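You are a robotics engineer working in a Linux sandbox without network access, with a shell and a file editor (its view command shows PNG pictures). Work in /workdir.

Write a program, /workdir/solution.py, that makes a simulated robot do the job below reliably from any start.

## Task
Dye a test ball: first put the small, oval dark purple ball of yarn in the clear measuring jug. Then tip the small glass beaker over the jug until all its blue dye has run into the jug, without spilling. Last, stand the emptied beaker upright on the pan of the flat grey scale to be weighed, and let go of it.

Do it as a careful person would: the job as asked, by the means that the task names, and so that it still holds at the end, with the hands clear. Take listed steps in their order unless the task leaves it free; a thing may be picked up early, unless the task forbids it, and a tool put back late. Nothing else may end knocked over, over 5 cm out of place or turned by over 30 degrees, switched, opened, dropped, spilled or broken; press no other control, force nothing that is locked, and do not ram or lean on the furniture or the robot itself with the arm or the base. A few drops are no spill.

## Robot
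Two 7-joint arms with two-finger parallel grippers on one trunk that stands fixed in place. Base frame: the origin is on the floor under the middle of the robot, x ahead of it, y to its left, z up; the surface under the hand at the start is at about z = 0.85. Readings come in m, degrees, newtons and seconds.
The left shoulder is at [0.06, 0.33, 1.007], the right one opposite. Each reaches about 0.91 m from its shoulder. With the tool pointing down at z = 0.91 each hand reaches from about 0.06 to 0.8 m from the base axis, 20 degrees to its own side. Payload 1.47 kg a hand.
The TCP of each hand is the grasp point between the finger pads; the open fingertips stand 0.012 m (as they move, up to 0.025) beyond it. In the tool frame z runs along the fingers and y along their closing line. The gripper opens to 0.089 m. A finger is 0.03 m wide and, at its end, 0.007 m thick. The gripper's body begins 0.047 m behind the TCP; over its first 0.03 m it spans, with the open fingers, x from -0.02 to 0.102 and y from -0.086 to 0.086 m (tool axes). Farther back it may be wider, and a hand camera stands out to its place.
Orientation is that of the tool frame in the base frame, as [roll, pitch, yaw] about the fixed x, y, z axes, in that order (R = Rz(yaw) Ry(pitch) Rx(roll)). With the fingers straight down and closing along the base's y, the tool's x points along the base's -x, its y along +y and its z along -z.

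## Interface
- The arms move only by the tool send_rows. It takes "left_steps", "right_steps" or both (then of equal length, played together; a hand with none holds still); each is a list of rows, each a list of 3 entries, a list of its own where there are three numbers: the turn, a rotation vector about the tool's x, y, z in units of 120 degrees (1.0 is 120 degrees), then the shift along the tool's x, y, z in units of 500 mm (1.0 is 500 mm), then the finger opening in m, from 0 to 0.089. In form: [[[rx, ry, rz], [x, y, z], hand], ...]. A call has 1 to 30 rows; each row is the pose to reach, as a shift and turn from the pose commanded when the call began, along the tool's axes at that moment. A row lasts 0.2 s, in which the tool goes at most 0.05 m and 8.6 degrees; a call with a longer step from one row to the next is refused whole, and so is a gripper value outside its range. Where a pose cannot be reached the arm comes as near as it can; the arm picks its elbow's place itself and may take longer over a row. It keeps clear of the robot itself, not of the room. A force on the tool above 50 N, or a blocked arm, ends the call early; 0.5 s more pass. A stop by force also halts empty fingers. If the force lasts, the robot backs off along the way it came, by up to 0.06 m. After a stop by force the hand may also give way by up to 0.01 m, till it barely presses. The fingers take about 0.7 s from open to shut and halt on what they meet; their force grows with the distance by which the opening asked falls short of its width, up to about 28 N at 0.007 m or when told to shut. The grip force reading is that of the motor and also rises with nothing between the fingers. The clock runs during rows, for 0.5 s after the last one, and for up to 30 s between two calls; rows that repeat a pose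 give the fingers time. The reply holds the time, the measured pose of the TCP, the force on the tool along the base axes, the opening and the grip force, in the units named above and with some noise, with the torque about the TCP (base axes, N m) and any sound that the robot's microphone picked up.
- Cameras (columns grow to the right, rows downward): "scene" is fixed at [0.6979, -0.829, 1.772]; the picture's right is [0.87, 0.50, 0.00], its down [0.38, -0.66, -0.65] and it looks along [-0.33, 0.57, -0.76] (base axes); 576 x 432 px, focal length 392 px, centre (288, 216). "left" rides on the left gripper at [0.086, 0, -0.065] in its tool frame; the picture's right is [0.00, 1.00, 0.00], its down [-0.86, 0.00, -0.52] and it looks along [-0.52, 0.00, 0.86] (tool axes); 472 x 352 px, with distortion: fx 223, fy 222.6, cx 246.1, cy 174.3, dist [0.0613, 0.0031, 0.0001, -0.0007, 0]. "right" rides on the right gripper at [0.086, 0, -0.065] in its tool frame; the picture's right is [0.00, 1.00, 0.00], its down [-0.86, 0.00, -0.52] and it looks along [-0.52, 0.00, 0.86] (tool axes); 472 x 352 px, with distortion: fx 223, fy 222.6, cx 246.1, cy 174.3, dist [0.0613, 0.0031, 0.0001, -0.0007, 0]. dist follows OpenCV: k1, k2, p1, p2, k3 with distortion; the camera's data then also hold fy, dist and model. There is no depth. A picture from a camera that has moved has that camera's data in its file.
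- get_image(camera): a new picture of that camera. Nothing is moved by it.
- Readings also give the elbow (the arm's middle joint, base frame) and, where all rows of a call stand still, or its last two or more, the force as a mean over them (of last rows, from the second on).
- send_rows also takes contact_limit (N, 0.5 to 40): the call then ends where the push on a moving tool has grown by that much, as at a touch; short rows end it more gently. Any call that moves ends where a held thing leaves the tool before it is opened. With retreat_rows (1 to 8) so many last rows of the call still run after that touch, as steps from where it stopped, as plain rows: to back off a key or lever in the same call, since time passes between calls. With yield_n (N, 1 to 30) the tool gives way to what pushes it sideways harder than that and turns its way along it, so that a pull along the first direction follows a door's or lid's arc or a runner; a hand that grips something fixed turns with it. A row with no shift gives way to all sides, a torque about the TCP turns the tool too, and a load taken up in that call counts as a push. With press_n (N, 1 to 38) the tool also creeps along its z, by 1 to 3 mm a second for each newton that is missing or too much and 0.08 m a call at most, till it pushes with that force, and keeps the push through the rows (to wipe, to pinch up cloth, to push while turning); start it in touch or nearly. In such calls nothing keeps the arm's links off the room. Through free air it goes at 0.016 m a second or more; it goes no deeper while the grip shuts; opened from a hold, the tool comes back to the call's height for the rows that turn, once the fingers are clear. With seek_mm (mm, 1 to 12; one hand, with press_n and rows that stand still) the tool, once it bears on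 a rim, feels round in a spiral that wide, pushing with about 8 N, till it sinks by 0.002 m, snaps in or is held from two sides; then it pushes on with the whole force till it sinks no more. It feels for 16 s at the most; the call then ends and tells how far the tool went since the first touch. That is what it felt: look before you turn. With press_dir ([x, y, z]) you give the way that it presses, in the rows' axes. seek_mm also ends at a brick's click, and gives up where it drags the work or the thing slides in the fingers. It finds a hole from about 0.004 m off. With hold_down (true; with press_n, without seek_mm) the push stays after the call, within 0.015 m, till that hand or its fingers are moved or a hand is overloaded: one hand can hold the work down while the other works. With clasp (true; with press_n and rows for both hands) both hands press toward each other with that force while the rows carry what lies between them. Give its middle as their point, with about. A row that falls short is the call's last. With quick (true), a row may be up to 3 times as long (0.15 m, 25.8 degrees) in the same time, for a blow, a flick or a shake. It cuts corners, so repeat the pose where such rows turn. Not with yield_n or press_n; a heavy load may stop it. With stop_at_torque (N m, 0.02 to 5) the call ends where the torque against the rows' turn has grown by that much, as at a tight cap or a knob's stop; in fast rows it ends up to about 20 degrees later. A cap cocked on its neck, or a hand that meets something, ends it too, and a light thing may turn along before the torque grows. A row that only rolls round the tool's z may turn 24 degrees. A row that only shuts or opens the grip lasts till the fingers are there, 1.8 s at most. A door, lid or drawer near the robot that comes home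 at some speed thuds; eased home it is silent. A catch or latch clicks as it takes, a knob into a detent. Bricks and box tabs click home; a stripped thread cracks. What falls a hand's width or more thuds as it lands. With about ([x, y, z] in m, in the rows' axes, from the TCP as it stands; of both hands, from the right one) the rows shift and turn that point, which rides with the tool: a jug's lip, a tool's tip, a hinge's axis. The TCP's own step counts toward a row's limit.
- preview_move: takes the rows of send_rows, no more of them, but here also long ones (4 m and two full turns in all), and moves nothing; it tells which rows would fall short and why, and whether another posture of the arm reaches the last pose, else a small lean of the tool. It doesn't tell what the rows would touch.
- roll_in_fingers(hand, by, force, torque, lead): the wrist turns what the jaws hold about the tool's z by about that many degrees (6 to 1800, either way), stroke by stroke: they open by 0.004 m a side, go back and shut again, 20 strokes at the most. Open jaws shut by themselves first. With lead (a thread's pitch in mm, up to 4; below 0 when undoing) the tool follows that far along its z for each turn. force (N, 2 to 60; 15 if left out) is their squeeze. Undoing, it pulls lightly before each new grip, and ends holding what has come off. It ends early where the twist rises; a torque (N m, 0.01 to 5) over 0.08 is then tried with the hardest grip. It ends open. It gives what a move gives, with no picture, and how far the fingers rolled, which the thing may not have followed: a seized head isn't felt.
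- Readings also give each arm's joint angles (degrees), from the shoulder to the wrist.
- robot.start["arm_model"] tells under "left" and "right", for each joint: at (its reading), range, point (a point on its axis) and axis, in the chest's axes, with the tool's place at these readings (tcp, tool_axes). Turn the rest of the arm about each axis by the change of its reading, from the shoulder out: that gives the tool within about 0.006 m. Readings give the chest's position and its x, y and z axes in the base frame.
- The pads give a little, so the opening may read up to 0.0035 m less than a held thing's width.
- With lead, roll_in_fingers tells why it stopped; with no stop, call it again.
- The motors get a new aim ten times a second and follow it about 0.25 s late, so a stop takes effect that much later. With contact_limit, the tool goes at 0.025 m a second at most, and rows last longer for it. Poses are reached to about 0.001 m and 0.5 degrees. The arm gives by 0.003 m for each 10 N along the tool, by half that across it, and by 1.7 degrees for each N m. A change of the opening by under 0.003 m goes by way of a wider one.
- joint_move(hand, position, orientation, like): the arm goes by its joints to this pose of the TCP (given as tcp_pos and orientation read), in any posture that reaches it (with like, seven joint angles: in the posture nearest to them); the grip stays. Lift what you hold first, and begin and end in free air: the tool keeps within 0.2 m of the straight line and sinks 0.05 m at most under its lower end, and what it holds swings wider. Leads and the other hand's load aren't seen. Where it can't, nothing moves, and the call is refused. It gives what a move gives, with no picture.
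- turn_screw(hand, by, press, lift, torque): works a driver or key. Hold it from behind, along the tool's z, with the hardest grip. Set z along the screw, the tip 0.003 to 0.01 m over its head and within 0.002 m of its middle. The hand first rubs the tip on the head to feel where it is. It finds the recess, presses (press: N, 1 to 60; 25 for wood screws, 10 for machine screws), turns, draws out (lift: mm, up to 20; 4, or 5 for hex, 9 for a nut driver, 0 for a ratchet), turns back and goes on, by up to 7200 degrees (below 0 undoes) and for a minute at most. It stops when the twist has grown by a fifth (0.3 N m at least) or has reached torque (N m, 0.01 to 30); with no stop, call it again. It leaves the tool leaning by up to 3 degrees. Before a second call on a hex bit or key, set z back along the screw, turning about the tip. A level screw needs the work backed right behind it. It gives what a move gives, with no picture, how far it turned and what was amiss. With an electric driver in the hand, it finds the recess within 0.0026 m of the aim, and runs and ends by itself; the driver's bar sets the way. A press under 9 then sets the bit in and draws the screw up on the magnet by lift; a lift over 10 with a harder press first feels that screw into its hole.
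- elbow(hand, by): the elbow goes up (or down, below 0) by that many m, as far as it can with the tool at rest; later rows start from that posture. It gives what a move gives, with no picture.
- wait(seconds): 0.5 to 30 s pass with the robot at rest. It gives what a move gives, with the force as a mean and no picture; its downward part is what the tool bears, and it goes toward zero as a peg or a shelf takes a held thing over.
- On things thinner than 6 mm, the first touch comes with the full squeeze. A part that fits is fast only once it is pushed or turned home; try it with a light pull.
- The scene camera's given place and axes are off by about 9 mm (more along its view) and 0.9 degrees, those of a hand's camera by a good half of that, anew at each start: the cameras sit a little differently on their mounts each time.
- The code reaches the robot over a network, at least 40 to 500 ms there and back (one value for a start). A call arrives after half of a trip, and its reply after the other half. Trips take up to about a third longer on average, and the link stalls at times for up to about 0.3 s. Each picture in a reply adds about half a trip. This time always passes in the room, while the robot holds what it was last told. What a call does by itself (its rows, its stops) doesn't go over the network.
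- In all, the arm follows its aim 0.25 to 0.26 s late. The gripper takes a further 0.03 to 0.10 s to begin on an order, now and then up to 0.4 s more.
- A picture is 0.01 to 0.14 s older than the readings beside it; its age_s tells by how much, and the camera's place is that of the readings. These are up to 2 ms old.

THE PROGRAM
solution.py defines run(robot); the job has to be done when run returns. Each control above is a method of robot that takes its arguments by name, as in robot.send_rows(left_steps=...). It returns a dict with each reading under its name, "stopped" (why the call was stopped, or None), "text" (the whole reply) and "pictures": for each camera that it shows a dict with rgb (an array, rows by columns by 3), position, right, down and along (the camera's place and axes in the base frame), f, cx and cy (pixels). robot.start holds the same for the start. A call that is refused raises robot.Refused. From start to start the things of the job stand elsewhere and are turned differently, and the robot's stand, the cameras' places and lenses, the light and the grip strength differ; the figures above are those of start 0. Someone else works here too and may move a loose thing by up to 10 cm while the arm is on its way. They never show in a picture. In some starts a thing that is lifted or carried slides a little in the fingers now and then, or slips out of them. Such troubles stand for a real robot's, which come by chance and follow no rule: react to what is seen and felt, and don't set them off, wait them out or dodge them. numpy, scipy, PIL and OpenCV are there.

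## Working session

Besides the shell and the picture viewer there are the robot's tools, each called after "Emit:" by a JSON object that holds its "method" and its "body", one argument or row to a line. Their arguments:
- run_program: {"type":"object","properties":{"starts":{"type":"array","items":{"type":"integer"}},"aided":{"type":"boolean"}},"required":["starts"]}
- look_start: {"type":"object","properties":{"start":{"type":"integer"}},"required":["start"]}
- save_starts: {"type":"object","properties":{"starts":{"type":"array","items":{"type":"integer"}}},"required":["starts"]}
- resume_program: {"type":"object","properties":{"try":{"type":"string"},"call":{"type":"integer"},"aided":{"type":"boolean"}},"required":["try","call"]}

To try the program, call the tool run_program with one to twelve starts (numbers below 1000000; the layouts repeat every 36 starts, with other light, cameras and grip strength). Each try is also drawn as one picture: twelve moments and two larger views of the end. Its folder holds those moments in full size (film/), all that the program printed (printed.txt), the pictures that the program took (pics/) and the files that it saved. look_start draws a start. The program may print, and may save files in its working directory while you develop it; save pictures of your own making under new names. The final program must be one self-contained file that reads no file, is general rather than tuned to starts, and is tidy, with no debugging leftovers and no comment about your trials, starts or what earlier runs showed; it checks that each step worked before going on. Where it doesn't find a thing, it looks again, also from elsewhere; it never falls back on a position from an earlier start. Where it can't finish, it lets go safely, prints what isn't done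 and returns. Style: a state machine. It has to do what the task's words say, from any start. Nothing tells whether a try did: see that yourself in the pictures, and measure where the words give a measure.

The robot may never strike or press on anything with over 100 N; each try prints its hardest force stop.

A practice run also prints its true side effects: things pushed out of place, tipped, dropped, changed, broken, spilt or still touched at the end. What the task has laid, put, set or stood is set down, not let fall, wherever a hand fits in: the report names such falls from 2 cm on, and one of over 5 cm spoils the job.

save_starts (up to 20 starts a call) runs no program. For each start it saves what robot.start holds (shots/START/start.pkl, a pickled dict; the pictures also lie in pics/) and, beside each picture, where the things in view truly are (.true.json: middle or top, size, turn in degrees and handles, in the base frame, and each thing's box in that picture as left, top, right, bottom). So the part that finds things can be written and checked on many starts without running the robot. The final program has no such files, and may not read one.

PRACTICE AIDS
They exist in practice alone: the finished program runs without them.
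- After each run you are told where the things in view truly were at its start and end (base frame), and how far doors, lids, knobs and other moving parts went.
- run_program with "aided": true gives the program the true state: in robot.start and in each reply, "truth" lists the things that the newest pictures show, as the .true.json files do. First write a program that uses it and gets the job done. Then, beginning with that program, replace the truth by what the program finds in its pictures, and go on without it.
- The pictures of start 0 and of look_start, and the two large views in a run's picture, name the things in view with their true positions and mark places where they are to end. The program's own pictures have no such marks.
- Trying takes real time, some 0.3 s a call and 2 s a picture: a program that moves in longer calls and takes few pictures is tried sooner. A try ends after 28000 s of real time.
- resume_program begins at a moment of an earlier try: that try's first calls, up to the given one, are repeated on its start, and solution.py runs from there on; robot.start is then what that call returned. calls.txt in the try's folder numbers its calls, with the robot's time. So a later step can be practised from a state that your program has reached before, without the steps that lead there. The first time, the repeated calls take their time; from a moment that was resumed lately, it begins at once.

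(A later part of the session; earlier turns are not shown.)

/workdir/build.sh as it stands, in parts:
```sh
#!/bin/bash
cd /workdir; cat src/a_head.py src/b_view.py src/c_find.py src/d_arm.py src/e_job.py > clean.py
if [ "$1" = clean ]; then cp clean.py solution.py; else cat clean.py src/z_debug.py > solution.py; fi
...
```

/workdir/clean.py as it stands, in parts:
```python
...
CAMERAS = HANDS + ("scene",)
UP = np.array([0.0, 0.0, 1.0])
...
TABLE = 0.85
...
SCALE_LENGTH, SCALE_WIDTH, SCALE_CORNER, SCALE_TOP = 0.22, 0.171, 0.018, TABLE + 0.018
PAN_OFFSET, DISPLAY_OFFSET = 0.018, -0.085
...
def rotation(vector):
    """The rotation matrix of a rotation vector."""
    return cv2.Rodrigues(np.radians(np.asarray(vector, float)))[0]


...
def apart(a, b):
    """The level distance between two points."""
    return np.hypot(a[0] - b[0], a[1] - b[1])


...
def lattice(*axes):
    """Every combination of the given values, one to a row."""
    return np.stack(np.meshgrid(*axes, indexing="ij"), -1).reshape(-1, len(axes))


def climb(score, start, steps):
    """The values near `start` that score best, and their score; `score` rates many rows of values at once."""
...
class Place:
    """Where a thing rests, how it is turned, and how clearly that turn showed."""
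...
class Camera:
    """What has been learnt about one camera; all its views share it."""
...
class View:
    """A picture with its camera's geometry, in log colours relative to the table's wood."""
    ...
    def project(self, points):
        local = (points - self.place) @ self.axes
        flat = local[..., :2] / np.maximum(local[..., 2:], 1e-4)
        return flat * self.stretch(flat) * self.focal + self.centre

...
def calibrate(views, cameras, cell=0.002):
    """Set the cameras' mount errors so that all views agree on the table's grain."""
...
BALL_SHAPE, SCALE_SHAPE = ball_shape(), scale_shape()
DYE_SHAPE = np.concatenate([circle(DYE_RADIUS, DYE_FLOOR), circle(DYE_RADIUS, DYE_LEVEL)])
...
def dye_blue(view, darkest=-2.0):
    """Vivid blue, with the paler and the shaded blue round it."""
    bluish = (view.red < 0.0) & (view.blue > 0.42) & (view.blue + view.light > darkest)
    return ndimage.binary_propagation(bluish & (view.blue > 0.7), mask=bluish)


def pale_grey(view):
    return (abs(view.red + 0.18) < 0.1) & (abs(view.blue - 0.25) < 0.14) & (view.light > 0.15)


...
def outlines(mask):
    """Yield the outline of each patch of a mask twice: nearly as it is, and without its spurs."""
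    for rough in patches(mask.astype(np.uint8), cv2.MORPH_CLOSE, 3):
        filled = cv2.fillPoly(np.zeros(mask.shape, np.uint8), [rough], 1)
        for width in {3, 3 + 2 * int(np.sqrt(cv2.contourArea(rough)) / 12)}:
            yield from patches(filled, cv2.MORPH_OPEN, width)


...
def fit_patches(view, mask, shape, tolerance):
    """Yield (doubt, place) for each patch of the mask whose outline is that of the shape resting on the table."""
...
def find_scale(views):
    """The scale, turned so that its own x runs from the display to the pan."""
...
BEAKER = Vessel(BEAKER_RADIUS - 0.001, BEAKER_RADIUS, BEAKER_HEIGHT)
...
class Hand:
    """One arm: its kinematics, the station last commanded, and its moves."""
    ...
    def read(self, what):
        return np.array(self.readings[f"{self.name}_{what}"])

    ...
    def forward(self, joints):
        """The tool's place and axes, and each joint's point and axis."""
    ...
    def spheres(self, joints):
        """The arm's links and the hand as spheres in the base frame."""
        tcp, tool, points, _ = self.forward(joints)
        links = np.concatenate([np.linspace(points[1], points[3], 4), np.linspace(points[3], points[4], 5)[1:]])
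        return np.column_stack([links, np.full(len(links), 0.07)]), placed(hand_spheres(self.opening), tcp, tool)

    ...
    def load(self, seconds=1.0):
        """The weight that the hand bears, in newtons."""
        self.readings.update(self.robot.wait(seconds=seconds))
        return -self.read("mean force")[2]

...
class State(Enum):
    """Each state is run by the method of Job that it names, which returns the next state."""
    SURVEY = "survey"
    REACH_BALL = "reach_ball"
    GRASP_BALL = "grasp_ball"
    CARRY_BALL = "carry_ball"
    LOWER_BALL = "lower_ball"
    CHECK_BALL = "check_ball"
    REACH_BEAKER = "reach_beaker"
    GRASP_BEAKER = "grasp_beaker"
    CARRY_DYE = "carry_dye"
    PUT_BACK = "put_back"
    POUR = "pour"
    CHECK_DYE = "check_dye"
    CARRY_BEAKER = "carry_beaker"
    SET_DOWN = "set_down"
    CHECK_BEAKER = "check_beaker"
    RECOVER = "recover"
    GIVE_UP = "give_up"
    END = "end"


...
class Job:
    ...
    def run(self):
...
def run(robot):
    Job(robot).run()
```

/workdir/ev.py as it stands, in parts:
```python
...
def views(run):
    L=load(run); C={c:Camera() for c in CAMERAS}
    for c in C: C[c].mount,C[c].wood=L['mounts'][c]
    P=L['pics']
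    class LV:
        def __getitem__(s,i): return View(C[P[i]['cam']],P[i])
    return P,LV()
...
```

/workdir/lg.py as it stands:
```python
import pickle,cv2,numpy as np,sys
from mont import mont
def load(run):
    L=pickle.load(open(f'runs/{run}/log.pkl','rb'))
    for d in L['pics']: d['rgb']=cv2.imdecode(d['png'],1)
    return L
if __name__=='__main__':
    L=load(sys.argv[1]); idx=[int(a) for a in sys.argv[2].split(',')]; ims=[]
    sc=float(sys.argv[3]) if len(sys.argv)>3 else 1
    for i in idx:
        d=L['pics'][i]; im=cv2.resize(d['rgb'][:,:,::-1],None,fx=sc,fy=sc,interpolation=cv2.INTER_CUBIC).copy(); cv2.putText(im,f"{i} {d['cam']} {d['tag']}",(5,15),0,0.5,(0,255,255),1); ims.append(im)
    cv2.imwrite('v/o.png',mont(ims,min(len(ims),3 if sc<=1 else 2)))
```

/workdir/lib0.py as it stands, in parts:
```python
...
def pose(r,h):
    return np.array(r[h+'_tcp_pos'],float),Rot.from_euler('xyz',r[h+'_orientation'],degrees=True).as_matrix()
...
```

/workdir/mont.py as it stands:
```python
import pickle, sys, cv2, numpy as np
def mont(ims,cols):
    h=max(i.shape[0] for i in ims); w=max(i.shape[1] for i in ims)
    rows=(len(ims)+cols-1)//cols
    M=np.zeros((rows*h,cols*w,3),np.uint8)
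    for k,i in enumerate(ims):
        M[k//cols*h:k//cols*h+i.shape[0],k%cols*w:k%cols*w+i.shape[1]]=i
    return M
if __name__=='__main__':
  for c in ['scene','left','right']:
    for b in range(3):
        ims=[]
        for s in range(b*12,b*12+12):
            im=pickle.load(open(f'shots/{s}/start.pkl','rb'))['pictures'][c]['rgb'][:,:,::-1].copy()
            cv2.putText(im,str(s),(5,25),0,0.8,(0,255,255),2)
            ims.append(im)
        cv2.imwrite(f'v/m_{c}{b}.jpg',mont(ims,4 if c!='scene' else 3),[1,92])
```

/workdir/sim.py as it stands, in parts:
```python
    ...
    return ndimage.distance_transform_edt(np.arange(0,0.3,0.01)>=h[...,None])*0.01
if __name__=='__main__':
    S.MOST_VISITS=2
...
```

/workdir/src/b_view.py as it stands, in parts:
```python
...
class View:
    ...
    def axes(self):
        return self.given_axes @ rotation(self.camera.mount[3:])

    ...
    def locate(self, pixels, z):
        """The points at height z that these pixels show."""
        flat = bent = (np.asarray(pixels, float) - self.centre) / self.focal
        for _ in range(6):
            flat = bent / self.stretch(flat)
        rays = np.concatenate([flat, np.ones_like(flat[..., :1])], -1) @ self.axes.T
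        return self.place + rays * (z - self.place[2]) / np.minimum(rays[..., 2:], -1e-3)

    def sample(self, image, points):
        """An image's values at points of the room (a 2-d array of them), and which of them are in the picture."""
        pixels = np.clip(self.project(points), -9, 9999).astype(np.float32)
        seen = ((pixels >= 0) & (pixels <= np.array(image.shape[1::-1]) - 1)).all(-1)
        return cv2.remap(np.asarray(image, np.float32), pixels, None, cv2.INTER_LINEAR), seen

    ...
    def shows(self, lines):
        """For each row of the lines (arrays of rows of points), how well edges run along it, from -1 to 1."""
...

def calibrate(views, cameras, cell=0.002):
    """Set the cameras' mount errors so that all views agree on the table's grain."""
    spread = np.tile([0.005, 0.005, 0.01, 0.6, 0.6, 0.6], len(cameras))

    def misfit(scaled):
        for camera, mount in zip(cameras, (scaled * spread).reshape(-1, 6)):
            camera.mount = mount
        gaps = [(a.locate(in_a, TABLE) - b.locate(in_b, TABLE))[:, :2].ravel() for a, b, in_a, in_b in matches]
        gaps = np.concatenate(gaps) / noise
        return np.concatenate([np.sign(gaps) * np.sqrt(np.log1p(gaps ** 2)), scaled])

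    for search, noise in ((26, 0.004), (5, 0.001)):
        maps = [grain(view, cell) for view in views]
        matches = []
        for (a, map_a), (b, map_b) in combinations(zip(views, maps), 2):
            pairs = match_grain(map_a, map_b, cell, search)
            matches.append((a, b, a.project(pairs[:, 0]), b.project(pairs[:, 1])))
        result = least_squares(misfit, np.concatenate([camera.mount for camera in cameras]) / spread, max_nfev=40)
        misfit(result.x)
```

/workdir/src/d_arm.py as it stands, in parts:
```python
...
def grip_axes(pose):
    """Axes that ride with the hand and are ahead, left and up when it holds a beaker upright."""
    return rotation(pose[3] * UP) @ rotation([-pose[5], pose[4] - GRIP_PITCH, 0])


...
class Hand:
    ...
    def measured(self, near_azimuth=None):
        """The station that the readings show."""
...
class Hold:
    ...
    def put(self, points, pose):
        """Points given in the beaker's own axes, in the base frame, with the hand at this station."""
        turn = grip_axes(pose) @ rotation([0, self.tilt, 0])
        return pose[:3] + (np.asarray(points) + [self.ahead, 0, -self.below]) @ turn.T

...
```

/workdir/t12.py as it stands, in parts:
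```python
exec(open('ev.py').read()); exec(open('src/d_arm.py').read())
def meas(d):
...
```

View /workdir/v/o.png

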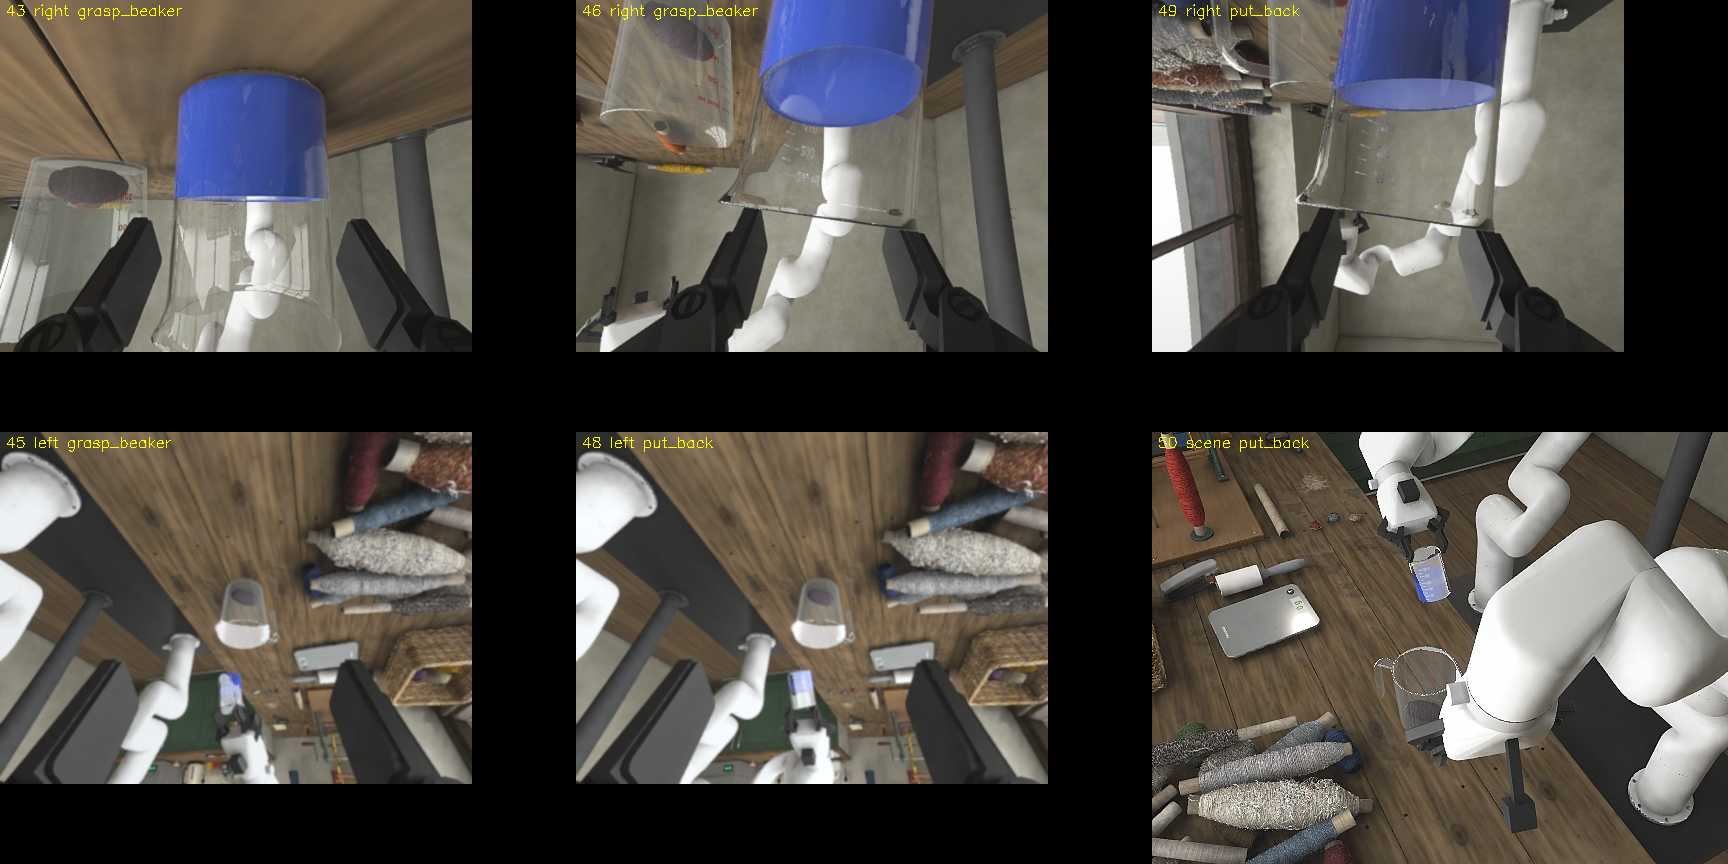

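```bash
cd /workdir && grep "find scale" runs/014_start28/log.txt | head -1; grep -A16 "check_dye     share" runs/014_start28/log.txt | cut -c1-170; echo; grep "to pour\| pour  \|recover" runs/014_start10/log.txt | cut -c1-230; echo; grep "reach_ball\|reach_beaker" runs/014_start15/log.txt | grep find | head -20 | cut -c1-120; python3 lg.py 014_start28 57,58,59 1
```

```text
  13.9 survey        find scale pic 5 ([0.6936, -0.4005, 0.85], 4, 0.0) 0.1s
 145.0 check_dye     share 0.46
 145.0 carry_beaker  find scale pic 56 ([0.6936, -0.4009, 0.85], 4, 0.0) 0.1s
 145.0 carry_beaker  choose to set the beaker down [33.9, 0.0] strain 0.08 0.0s
 152.1 carry_beaker  right 25 [0.7078, -0.4011, 1.1048] [-20, 11, 6, 98, 52, 46, 102] F [0.7, -0.3, -0.8] w 0.07 27.1
 153.6 set_down      right 4 [0.708, -0.4024, 1.0693] [-25, 12, 11, 101, 54, 43, 98] F [0.2, 0.3, -1.2] w 0.07 27.3
 153.6 set_down      find hold pic 59 [0.007, 0.0733, -3.375] 0.3s
 153.6 set_down      find scale pic 59 ([0.9599, -0.2093, 0.85], 247, 0.0) 0.1s
 153.6 carry_beaker  find scale pic 59 ([0.9599, -0.2093, 0.85], 247, 0.0) 0.1s
 156.9 recover       right 4 [0.7086, -0.4025, 1.1059] [-23, 12, 9, 95, 44, 48, 108] F [-0.5, -0.4, -0.6] w 0.07 27.3
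 156.9 carry_beaker  find scale pic 62 None 0.1s
 156.9 carry_beaker  find scale pic 62 None 0.1s
 156.9 carry_beaker  find scale pic 65 None 0.1s
 156.9 carry_beaker  find scale pic 65 None 0.1s
 156.9 put_back      choose to set the beaker down [38.65, 0.0] strain 0.00 0.0s
 164.7 put_back      right 15 [0.4324, -0.3426, 1.1052] [-27, -42, 3, 144, 49, 63, 100] F [-0.7, -0.4, -1.8] w 0.07 27.0
 164.7 put_back      find hold pic 71 [0.0051, 0.0708, 0.75] 0.2s
 168.5 put_back      right 10 [0.4322, -0.3425, 0.9464] [-19, -32, 0, 162, 72, 44, 70] F [-0.1, 0.0, -1.3] w 0.07 27.5

 102.6 carry_dye     choose to pour [162.75, 0.0, 0.0] strain 0.03 0.1s
 113.3 pour          right 15 [0.3497, 0.1027, 1.0911] [31, 13, 24, 82, 5, 90, 72] F [0.0, -0.1, -2.5] w 0.0699 25.5
 113.3 pour          find jug pic 53 ([0.29, 0.118, 0.85], 138, 0.09) 1.1s
 113.3 pour          find hold pic 53 [0.0032, 0.0698, -0.375] 0.3s
 120.2 pour          right 23 [0.3101, 0.1117, 1.0601] [56, 12, 33, 107, -68, 95, 123] F [0.4, -0.6, -0.5] w 0.0699 25.0
 120.2 pour          !! right hand out of reach, approached as far as the arm can: row 23 (row 23: the arm would meet the other arm; short by 0.003 m and 4.0 degree
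 123.8 pour          wait [-0.03, 0.17, 0.17] [-0.02, 0.06, -1.03]
 124.6 pour          right 30 [0.3103, 0.1117, 1.0604] [56, 12, 33, 107, -68, 95, 123] F [0.4, 0.6, -0.7] w 0.0699 25.1
 124.6 pour          !! right hand out of reach, approached as far as the arm can: row 1 (row 1: the arm would meet the other arm; short by 0.003 m and 4.0 degrees)
 130.3 recover       right 26 [0.3101, 0.1124, 1.1059] [22, 23, 25, 76, 35, 104, 67] F [0.9, -0.1, -1.7] w 0.0699 24.6

  14.6 reach_ball    find jug pic 5 ([0.402, 0.1055, 0.85], 98, 0.66) 1.5s
  14.6 reach_ball    find ball pic 5 ([0.4341, 0.2801, 0.85], -179, 0.0) 0.1s
  29.8 reach_ball    find ball pic 8 ([0.433, 0.2809, 0.85], 180, 0.0) 0.1s
  29.8 reach_ball    find jug pic 8 ([0.402, 0.1065, 0.85], 118, 0.13) 1.4s
  29.8 reach_ball    find beaker pic 8 ([0.539, -0.1744, 0.85], 85, 0.0) 0.1s
  29.8 reach_ball    find jug pic 8 ([0.402, 0.1065, 0.85], 118, 0.13) 1.3s
  29.8 reach_ball    find ball pic 8 ([0.433, 0.2809, 0.85], 180, 0.0) 0.1s
  38.1 reach_ball    find ball pic 11 ([0.4334, 0.2811, 0.85], -180, 0.0) 0.1s
  38.1 reach_ball    find jug pic 11 ([0.4025, 0.107, 0.85], 100, 0.19) 1.4s
  38.1 reach_ball    find beaker pic 11 ([0.539, -0.1741, 0.85], 75, 0.0) 0.1s
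  89.8 reach_beaker  find jug pic 29 ([0.4035, 0.1055, 0.85], 100, 0.54) 1.3s
  99.2 reach_beaker  find beaker pic 32 ([0.5391, -0.1741, 0.85], 76, 0.0) 0.1s
 104.3 reach_beaker  find beaker pic 35 ([0.5425, -0.197, 0.85], 53, 0.0) 0.1s
 104.3 reach_beaker  find jug pic 35 ([0.403, 0.1065, 0.85], 98, 0.59) 1.3s
 104.3 reach_beaker  find jug pic 35 ([0.403, 0.1065, 0.85], 98, 0.59) 1.2s
 104.3 reach_beaker  find beaker pic 38 ([0.5425, -0.1971, 0.85], 53, 0.0) 0.1s
 112.9 reach_beaker  find beaker pic 41 ([0.5423, -0.197, 0.85], 54, 0.0) 0.1s
 112.9 reach_beaker  find jug pic 41 ([0.403, 0.1065, 0.85], 98, 0.55) 1.4s
 152.6 reach_beaker  find jug pic 56 ([0.404, 0.105, 0.85], 100, 0.53) 1.3s
 152.6 reach_beaker  find beaker pic 59 ([0.5523, -0.1866, 0.85], 78, 0.0) 0.1s
```

View /workdir/v/o.png

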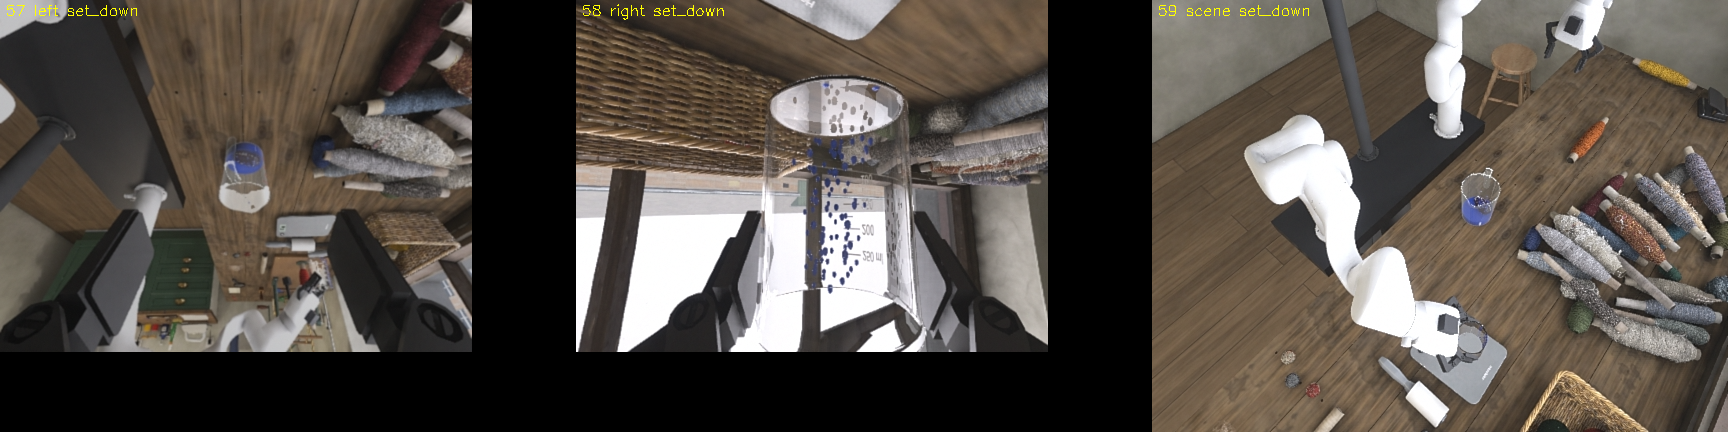

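```bash
cd /workdir && cat > t18.py <<'E'
from ev import *
P,V=views('014_start28')
for i in (57,58,59): print(i,find_scale([V[i]]))
P,V=views('014_start15')
ims=[]
for i in (3,4,5,6,7,8):
    v=V[i]; print(i,[(round(d,4),p.foot.round(3).tolist()) for dk in(-2,.3) for d,p in fit_patches(v,dye_blue(v,dk),DYE_SHAPE,0.003)])
    c=v.project(np.array([0.541,-0.198,0.87])); im=cv2.resize(P[i]['rgb'][:,:,::-1],None,fx=3,fy=3).copy()
    for o in outlines(dye_blue(v,.3)): cv2.polylines(im,[(o*3+1).astype(np.int32)],True,(0,255,0))
    ims.append(cv2.getRectSubPix(im,(220,220),tuple(c*3)))
cv2.imwrite('v/o.png',mont(ims,6))
import clean as S
st=pickle.load(open('shots/10/start.pkl','rb'))
class R: start=st
l,r=[S.Hand(R,n,st) for n in S.HANDS]
P,V=views('014_start10'); ql=np.array(P[53]['state']['left_joint angles']); print(ql,P[53]['state']['left_tcp_pos'])
a=np.concatenate(l.spheres(ql)); b=np.concatenate(r.spheres(np.array([56,12,33,107,-68,95,123.])))
D=np.linalg.norm(a[:,None,:3]-b[:,:3],axis=-1)-a[:,3:]-b[:,3]; i,j=np.unravel_index(D.argmin(),D.shape); print(D.min(),i,j,a[i],b[j])
print(l.forward(ql)[2],r.forward(np.array([56,12,33,107,-68,95,123.]))[2],sep='\n')
E
python3 t18.py; grep -h "!! preview\|out of reach" runs/*/log.txt | cut -c22-260 | head
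```

```text
57 None
58 Place(foot=array([ 0.96, -0.21,  0.85]), yaw=np.float64(246.9276849215226), yaw_clarity=0.0)
59 None
3 [(np.float64(0.003), [0.541, -0.198, 0.85]), (np.float64(0.003), [0.541, -0.198, 0.85]), (np.float64(0.0044), [0.542, -0.198, 0.85]), (np.float64(0.0044), [0.542, -0.198, 0.85])]
4 [(np.float64(0.0043), [0.544, -0.198, 0.85]), (np.float64(0.0043), [0.544, -0.198, 0.85]), (np.float64(0.0043), [0.544, -0.198, 0.85]), (np.float64(0.0043), [0.544, -0.198, 0.85])]
5 [(np.float64(0.0037), [0.542, -0.198, 0.85]), (np.float64(0.0036), [0.542, -0.198, 0.85]), (np.float64(0.0046), [0.542, -0.199, 0.85]), (np.float64(0.0046), [0.542, -0.199, 0.85])]
6 []
7 []
8 [(np.float64(0.0036), [0.542, -0.199, 0.85]), (np.float64(0.0036), [0.541, -0.199, 0.85]), (np.float64(0.0039), [0.542, -0.2, 0.85]), (np.float64(0.0041), [0.542, -0.2, 0.85])]
[-17.3  -5.6 -12.2  73.5  14.1 124.   52.4] [0.3771, 0.4454, 1.2546]
0.04639246675916169 1 22 [0.07 0.34 1.11 0.07] [0.1  0.18 1.16 0.06]
[[0.06 0.33 1.01]
 [0.06 0.33 1.01]
 [0.03 0.32 1.3 ]
 [0.08 0.35 1.3 ]
 [0.33 0.49 1.5 ]
 [0.33 0.49 1.5 ]
 [0.39 0.49 1.4 ]]
[[ 0.06 -0.33  1.01]
 [ 0.06 -0.33  1.01]
 [ 0.09 -0.28  1.29]
 [ 0.09 -0.23  1.28]
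 [ 0.09  0.11  1.2 ]
 [ 0.09  0.11  1.2 ]
 [ 0.18  0.15  1.12]]
!! preview right hand would fall short: row 17, 18, 19, 20, 21, 22, 23, 24, 25, 26, 27, 28, 29, 30 (row 17: joint 3, 7 at its end (1 is at the shoulder); short by 0.006 m and 58.0 degrees; another posture of the arm reaches the last pose)
!! preview right hand would fall short: row 14, 15, 16, 17, 18, 19, 20, 21, 22, 23, 24, 25, 26, 27, 28, 29, 30 (row 14: the arm would meet the robot's body; short by 0.006 m and 69.0 degrees; another posture of the arm reaches the last pos
!! preview right hand would fall short: row 18, 19, 20, 21, 22, 23, 24, 25, 26, 27, 28, 29, 30 (row 18: the arm would meet the robot's body; short by 0.008 m and 97.0 degrees; another posture of the arm reaches the last pose)
!! preview right hand would fall short: row 14, 15, 16, 17, 18, 19, 20, 21, 22, 23, 24, 25, 26, 27, 28, 29, 30 (row 14: the arm would meet the robot's body; short by 0.007 m and 80.0 degrees; another posture of the arm reaches the last pos
!! preview right hand would fall short: row 17, 18, 19, 20, 21, 22, 23, 24, 25, 26, 27, 28, 29, 30 (row 17: joint 3, 7 at its end (1 is at the shoulder); short by 0.006 m and 58.0 degrees; another posture of the arm reaches the last pose)
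!! preview right hand would fall short: row 14, 15, 16, 17, 18, 19, 20, 21, 22, 23, 24, 25, 26, 27, 28, 29, 30 (row 14: the arm would meet the robot's body; short by 0.006 m and 69.0 degrees; another posture of the arm reaches the last pos
!! preview right hand would fall short: row 18, 19, 20, 21, 22, 23, 24, 25, 26, 27, 28, 29, 30 (row 18: the arm would meet the robot's body; short by 0.008 m and 97.0 degrees; another posture of the arm reaches the last pose)
!! preview right hand would fall short: row 14, 15, 16, 17, 18, 19, 20, 21, 22, 23, 24, 25, 26, 27, 28, 29, 30 (row 14: the arm would meet the robot's body; short by 0.007 m and 80.0 degrees; another posture of the arm reaches the last pos
!! preview right hand would fall short: row 17, 18, 19, 20, 21, 22, 23, 24, 25, 26, 27, 28, 29, 30 (row 17: joint 3, 7 at its end (1 is at the shoulder); short by 0.006 m and 58.0 degrees; another posture of the arm reaches the last pose)
!! preview right hand would fall short: row 14, 15, 16, 17, 18, 19, 20, 21, 22, 23, 24, 25, 26, 27, 28, 29, 30 (row 14: the arm would meet the robot's body; short by 0.006 m and 69.0 degrees; another posture of the arm reaches the last pos
```

View /workdir/v/o.png

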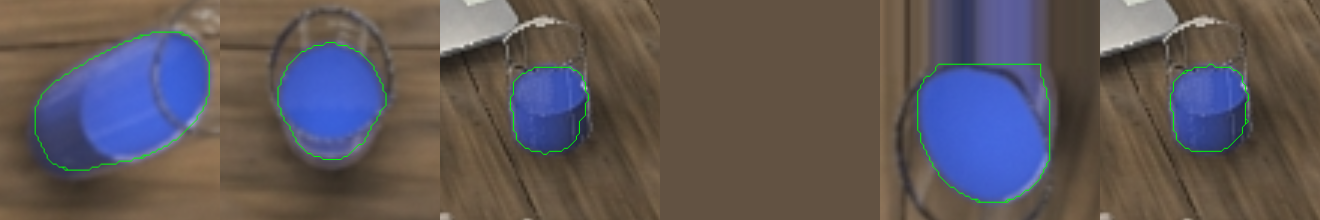

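```bash
cd /workdir && ls runs/014_start10/film
```

```text
00_0s.png
01_14s.png
02_32s.png
03_48s.png
04_57s.png
05_72s.png
06_84s.png
07_103s.png
08_114s.png
09_131s.png
10_142s.png
11_157s.png
```

```bash
cd /workdir && cat > t19.py <<'E'
# replay survey calibration; compare the cameras' agreement on ball/beaker/scale
from ev import *
import os
_mg=match_grain; CNT=[]
def match_grain(*a):
    r=_mg(*a); CNT.append(len(r)); return r
def one(run):
    P=load(run)['pics']; C={c:Camera() for c in CAMERAS}; CNT.clear()
    if [d['cam'] for d in P[:6]]!=list(CAMERAS)*2: return run+' skip'
    V=[View(C[d['cam']],d) for d in P[:6]]
    def agree():
        o=[]
        for f in(find_ball,find_beaker,find_scale):
            s=f([V[2]]) or f([V[5]]); h=f(V[3:5])
            o.append(round(1000*apart(s.foot,h.foot)) if s and h else -1)
        return o
    a=agree(); t=time.time(); calibrate([V[0],V[1],V[3],V[4],V[5]],list(C.values()))
    return '%s %s -> %s %s %.1fs'%(run,a,agree(),' '.join(map(str,CNT)),time.time()-t)
from multiprocessing import Pool
runs=sorted(os.path.basename(r) for a in sys.argv[1:] for r in glob.glob('runs/'+a))
with Pool(2) as p: print('\n'.join(p.map(one,runs)))
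E
OMP_NUM_THREADS=1 python3 t19.py '01[234]_*'
```

```text
012_start0 [36, 21, -1] -> [0, 3, -1]  2.1s
012_start17 [25, 12, -1] -> [1, 2, -1]  1.7s
012_start23 [30, 21, -1] -> [0, 2, -1]  1.6s
012_start27 [17, 26, -1] -> [0, 2, -1]  2.1s
012_start34 [33, 23, -1] -> [1, 2, -1]  1.7s
012_start44 [19, 20, -1] -> [1, 3, -1]  1.6s
013_start35 [22, 14, -1] -> [1, 2, -1]  1.8s
014_start10 [26, 17, -1] -> [0, 3, -1]  1.8s
014_start11 [12, 7, -1] -> [0, 2, -1]  1.5s
014_start14 [10, 4, -1] -> [0, 2, -1]  1.7s
014_start15 [46, 76, -1] -> [1, 23, -1]  2.4s
014_start16 [19, 16, -1] -> [1, 1, -1]  1.7s
014_start19 [20, 26, -1] -> [1, 1, -1]  1.8s
014_start20 [37, 18, -1] -> [0, 2, -1]  1.6s
014_start22 [26, 21, -1] -> [1, 3, -1]  1.5s
014_start24 [15, 15, -1] -> [0, 1, -1]  1.6s
014_start25 [46, 30, -1] -> [1, 1, -1]  1.6s
014_start26 [2, 7, -1] -> [1, 2, -1]  1.8s
014_start28 [28, 8, -1] -> [1, 4, -1]  1.7s
```

```bash
cd /workdir && cat > t20.py <<'E'
# calibration under synthetic mount errors
import ev
from ev import *
import os,inspect
src=open('src/b_view.py').read(); cal=src[src.index('def calibrate'):]
import re
VAR=[ '((26, 0.004), (5, 0.001))','((26, 0.004), (16, 0.002), (5, 0.001))','((50, 0.008), (16, 0.002), (5, 0.001))','((50, 0.004), (20, 0.002), (5, 0.001))','((64, 0.008), (20, 0.002), (5, 0.001))']
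CAL=[]
for v in VAR:
    d=dict(vars(ev)); exec(re.sub(r'for search, noise in .*:','for search, noise in '+v+':',cal),d); CAL.append(d['calibrate'])
def one(run):
    P,V=views(run); out=[]; rng=np.random.default_rng(int(run.split('start')[1]))
    T=[V[i] for i in(0,1,3,4,5)]; pts=np.array([[.4,.28,.87],[.35,0,.92],[.45,-.25,.87],[.65,-.4,.87]])
    for rep in range(2):
        m={c:rng.normal(size=6)*[.005,.005,.01,.55,.55,.55]*(2.2 if c=='scene' else 1.4) for c in CAMERAS}; row=[]
        for f in [None]+CAL:
            C={c:Camera() for c in CAMERAS}; W=[]
            for i,t in zip((0,1,3,4,5),T):
                c=P[i]['cam']; C[c].wood=t.camera.wood; w=View(C[c],P[i]); w.given_place=t.place+t.axes@m[c][:3]; w.given_axes=t.axes@rotation(m[c][3:]); W.append(w)
            if f: f(W,list(C.values()))
            row.append(round(1000*max(apart(W[4].locate(T[4].project(p),p[2]),W[3].locate(T[3].project(p),p[2])) for p in pts[1:3])))
        out.append(row)
    return out
from multiprocessing import Pool
runs=sorted(os.path.basename(r) for a in sys.argv[1:] for r in glob.glob('runs/'+a))
with Pool(2) as p: R=np.array(sum(p.map(one,runs),[]))
print(np.percentile(R,[50,90,100],axis=0)); print((R>6).sum(0),len(R)); print(R[(R[:,1:]>6).any(1)])
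E
time OMP_NUM_THREADS=1 python3 t20.py '01[234]_*'
```

```text
[[ 37.5   0.    0.    0.    0.    0. ]
 [ 81.1   1.    1.    1.    1.    1. ]
 [100.   91.   97.    1.    1.    1. ]]
[37  3  2  0  0  0] 38
[[94 69 73  0  0  0]
 [76 38  0  0  0  0]
 [96 91 97  1  1  1]]
real	3m51.061s
user	6m4.500s
sys	0m11.900s
```

```bash
cd /workdir && sed -i 's/for search, noise in ((26, 0.004), (5, 0.001)):/for search, noise in ((50, 0.006), (20, 0.002), (5, 0.001)):/' src/b_view.py && cat > t21.py <<'E'
from ev import *
import os
display = np.linspace([DISPLAY_OFFSET, -0.025, 0], [DISPLAY_OFFSET, 0.025, 0], 20) + (SCALE_TOP - TABLE) * UP
def one(run):
    P,V=views(run); out=[]
    for i,d in enumerate(P):
        if d['tag'] not in('start','survey','check_dye','set_down','carry_beaker','check_beaker','recover'): continue
        view=V[i]
        for doubt, place in fit_patches(view, pale_grey(view), SCALE_SHAPE, 0.008):
            ends = (place, Place(place.foot, place.yaw + 180))
            g = [-view.sample(view.red + view.blue, end.put(display)[None])[0].mean() for end in ends]
            e=ends[np.argmax(g)]
            ok=abs((e.yaw-4+180)%360-180)<6 and 0.58<e.foot[0]<0.7
            out.append((run,i,d['cam'],ok,round(float(abs(g[0]-g[1])),3),round(float(doubt),4),e.foot[:2].round(3).tolist(),round(e.yaw)))
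    return out
from multiprocessing import Pool
runs=sorted(os.path.basename(r) for a in sys.argv[1:] for r in glob.glob('runs/'+a))
with Pool(2) as p: R=sum(p.map(one,runs),[])
for c in CAMERAS: print(c,np.percentile([r[4] for r in R if r[3] and r[2]==c],[0,2,10,50,100]))
print(*[r for r in R if not r[3]],sep='\n')
E
OMP_NUM_THREADS=1 python3 t21.py '01[01234]_*'
cat > t22.py <<'E'
from ev import *
import os
exec(open('src/d_arm.py').read())
def fh(view,pose,lo,hi,leans):
    def clarity(rows):
        feet = rows[:, :3] * [1, 1, -1]
        turns = grip_axes(pose) @ Rotation.from_euler("yx", rows[:, 3:], degrees=True).as_matrix()
        edges = BEAKER.edges((view.place - pose[:3]) @ turns - feet)
        return view.shows([pose[:3] + (feet[:, None] + edge) @ turns.transpose(0, 2, 1) for edge in edges])
    rows = lattice(np.arange(-0.011, 0.022, 0.003), (-0.002, 0, 0.002), np.arange(lo,hi, 0.0015),np.arange(-27, 22, 3.0),leans)
    c=np.concatenate([clarity(p) for p in np.array_split(rows,len(rows)//5000+1)])
    fits = [climb(clarity, start, (0.0015, 0.001, 0.001, 1.5,1.0 if len(leans)>1 else 0)) for start in rows[np.argsort(-c)[:8]]]
    r,best=max(fits, key=lambda fit: fit[1]); return '%s %.2f'%(np.round(r*[1000,1000,1000,1,1]).astype(int),best)
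def pose_of(d):
    h=Hand.__new__(Hand); h.name='right'; h.readings=d['state']; return h.measured(180)
if __name__=='__main__':
  for run,idx in(('014_start14',(46,49)),('014_start15',(76,79,100)),('014_start22',(46,49,55,61)),('012_start0',(55,58,61))):
    P,V=views(run)
    for i in idx: print(run,i,fh(V[i],pose_of(P[i]),.056,.104,[0]),fh(V[i],pose_of(P[i]),.056,.122,[0]),fh(V[i],pose_of(P[i]),.1,.122,[-8,0,8]),fh(V[i],pose_of(P[i]),.056,.085,[0]))
E
python3 t22.py
```

```text
left [0.04 0.08 0.09 0.13 0.14]
right [0.01 0.01 0.02 0.08 0.15]
scene [0.04 0.04 0.1  0.15 0.32]
('010_start1', 51, 'left', np.False_, 0.032, 0.0099, [0.406, -0.068], 267)
('010_start1', 51, 'left', np.False_, 0.033, 0.0112, [0.404, -0.069], 265)
('014_start28', 58, 'right', np.False_, 0.003, 0.0082, [0.952, -0.211], -106)
('014_start28', 58, 'right', np.False_, 0.0, 0.0072, [0.96, -0.209], 247)
014_start14 46 [  1   0 104  16   0] 0.35 [ -7  -1 121 -15   0] 0.38 [ -3  -3 114  -2   8] 0.64 [ 0  0 74 17  0] 0.30
014_start14 49 [  5   2  69 -27   0] 0.36 [ -8   0 120 -15   0] 0.37 [ -4  -3 114  -2   9] 0.71 [  5   2  69 -27   0] 0.36
014_start15 76 [ 4 -1 93 -1  0] 0.65 [ 4 -1 93 -1  0] 0.65 [ -5   3 109 -30 -11] 0.34 [18 -3 55  0  0] 0.42
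014_start15 79 [ 2  0 93 -3  0] 0.62 [ 2  0 93 -3  0] 0.62 [ -4   3 109 -30 -11] 0.37 [ 2  0 78 -3  0] 0.30
014_start15 100 [ 2  0 73 -3  0] 0.65 [ 2  0 73 -3  0] 0.65 [ 20   0 122   3   2] 0.51 [ 2  0 73 -3  0] 0.65
014_start22 46 [ 8 -2 74  0  0] 0.50 [ 8 -2 74  0  0] 0.50 [ 18  -4 120   8   2] 0.31 [ 8 -2 74  0  0] 0.50
014_start22 49 [ 5 -2 79 -3  0] 0.49 [ 5 -2 79 -3  0] 0.49 [  5  -2 116 -26  10] 0.35 [ 5 -2 79 -3  0] 0.49
014_start22 55 [ 7 -1 81 -3  0] 0.46 [ 7 -1 81 -3  0] 0.46 [  2  -2 110 -26  10] 0.31 [ 7 -1 81 -3  0] 0.46
014_start22 61 [ 3  0 82 -4  0] 0.49 [ 3  0 82 -4  0] 0.49 [ 16   2 121   2  -2] 0.35 [ 3  0 82 -4  0] 0.49
012_start0 55 [  7  -2  76 -12   0] 0.66 [  7  -2  76 -12   0] 0.66 [ 12   2 115 -30  -9] 0.36 [  7  -2  76 -12   0] 0.66
012_start0 58 [  8   1  76 -14   0] 0.66 [  8   1  76 -14   0] 0.66 [ 15   3 103 -26  -8] 0.37 [  8   1  76 -14   0] 0.66
012_start0 61 [  7   1  73 -17   0] 0.64 [  7   1  73 -17   0] 0.64 [ 18   1 100 -11  -2] 0.37 [  7   1  73 -17   0] 0.64
```

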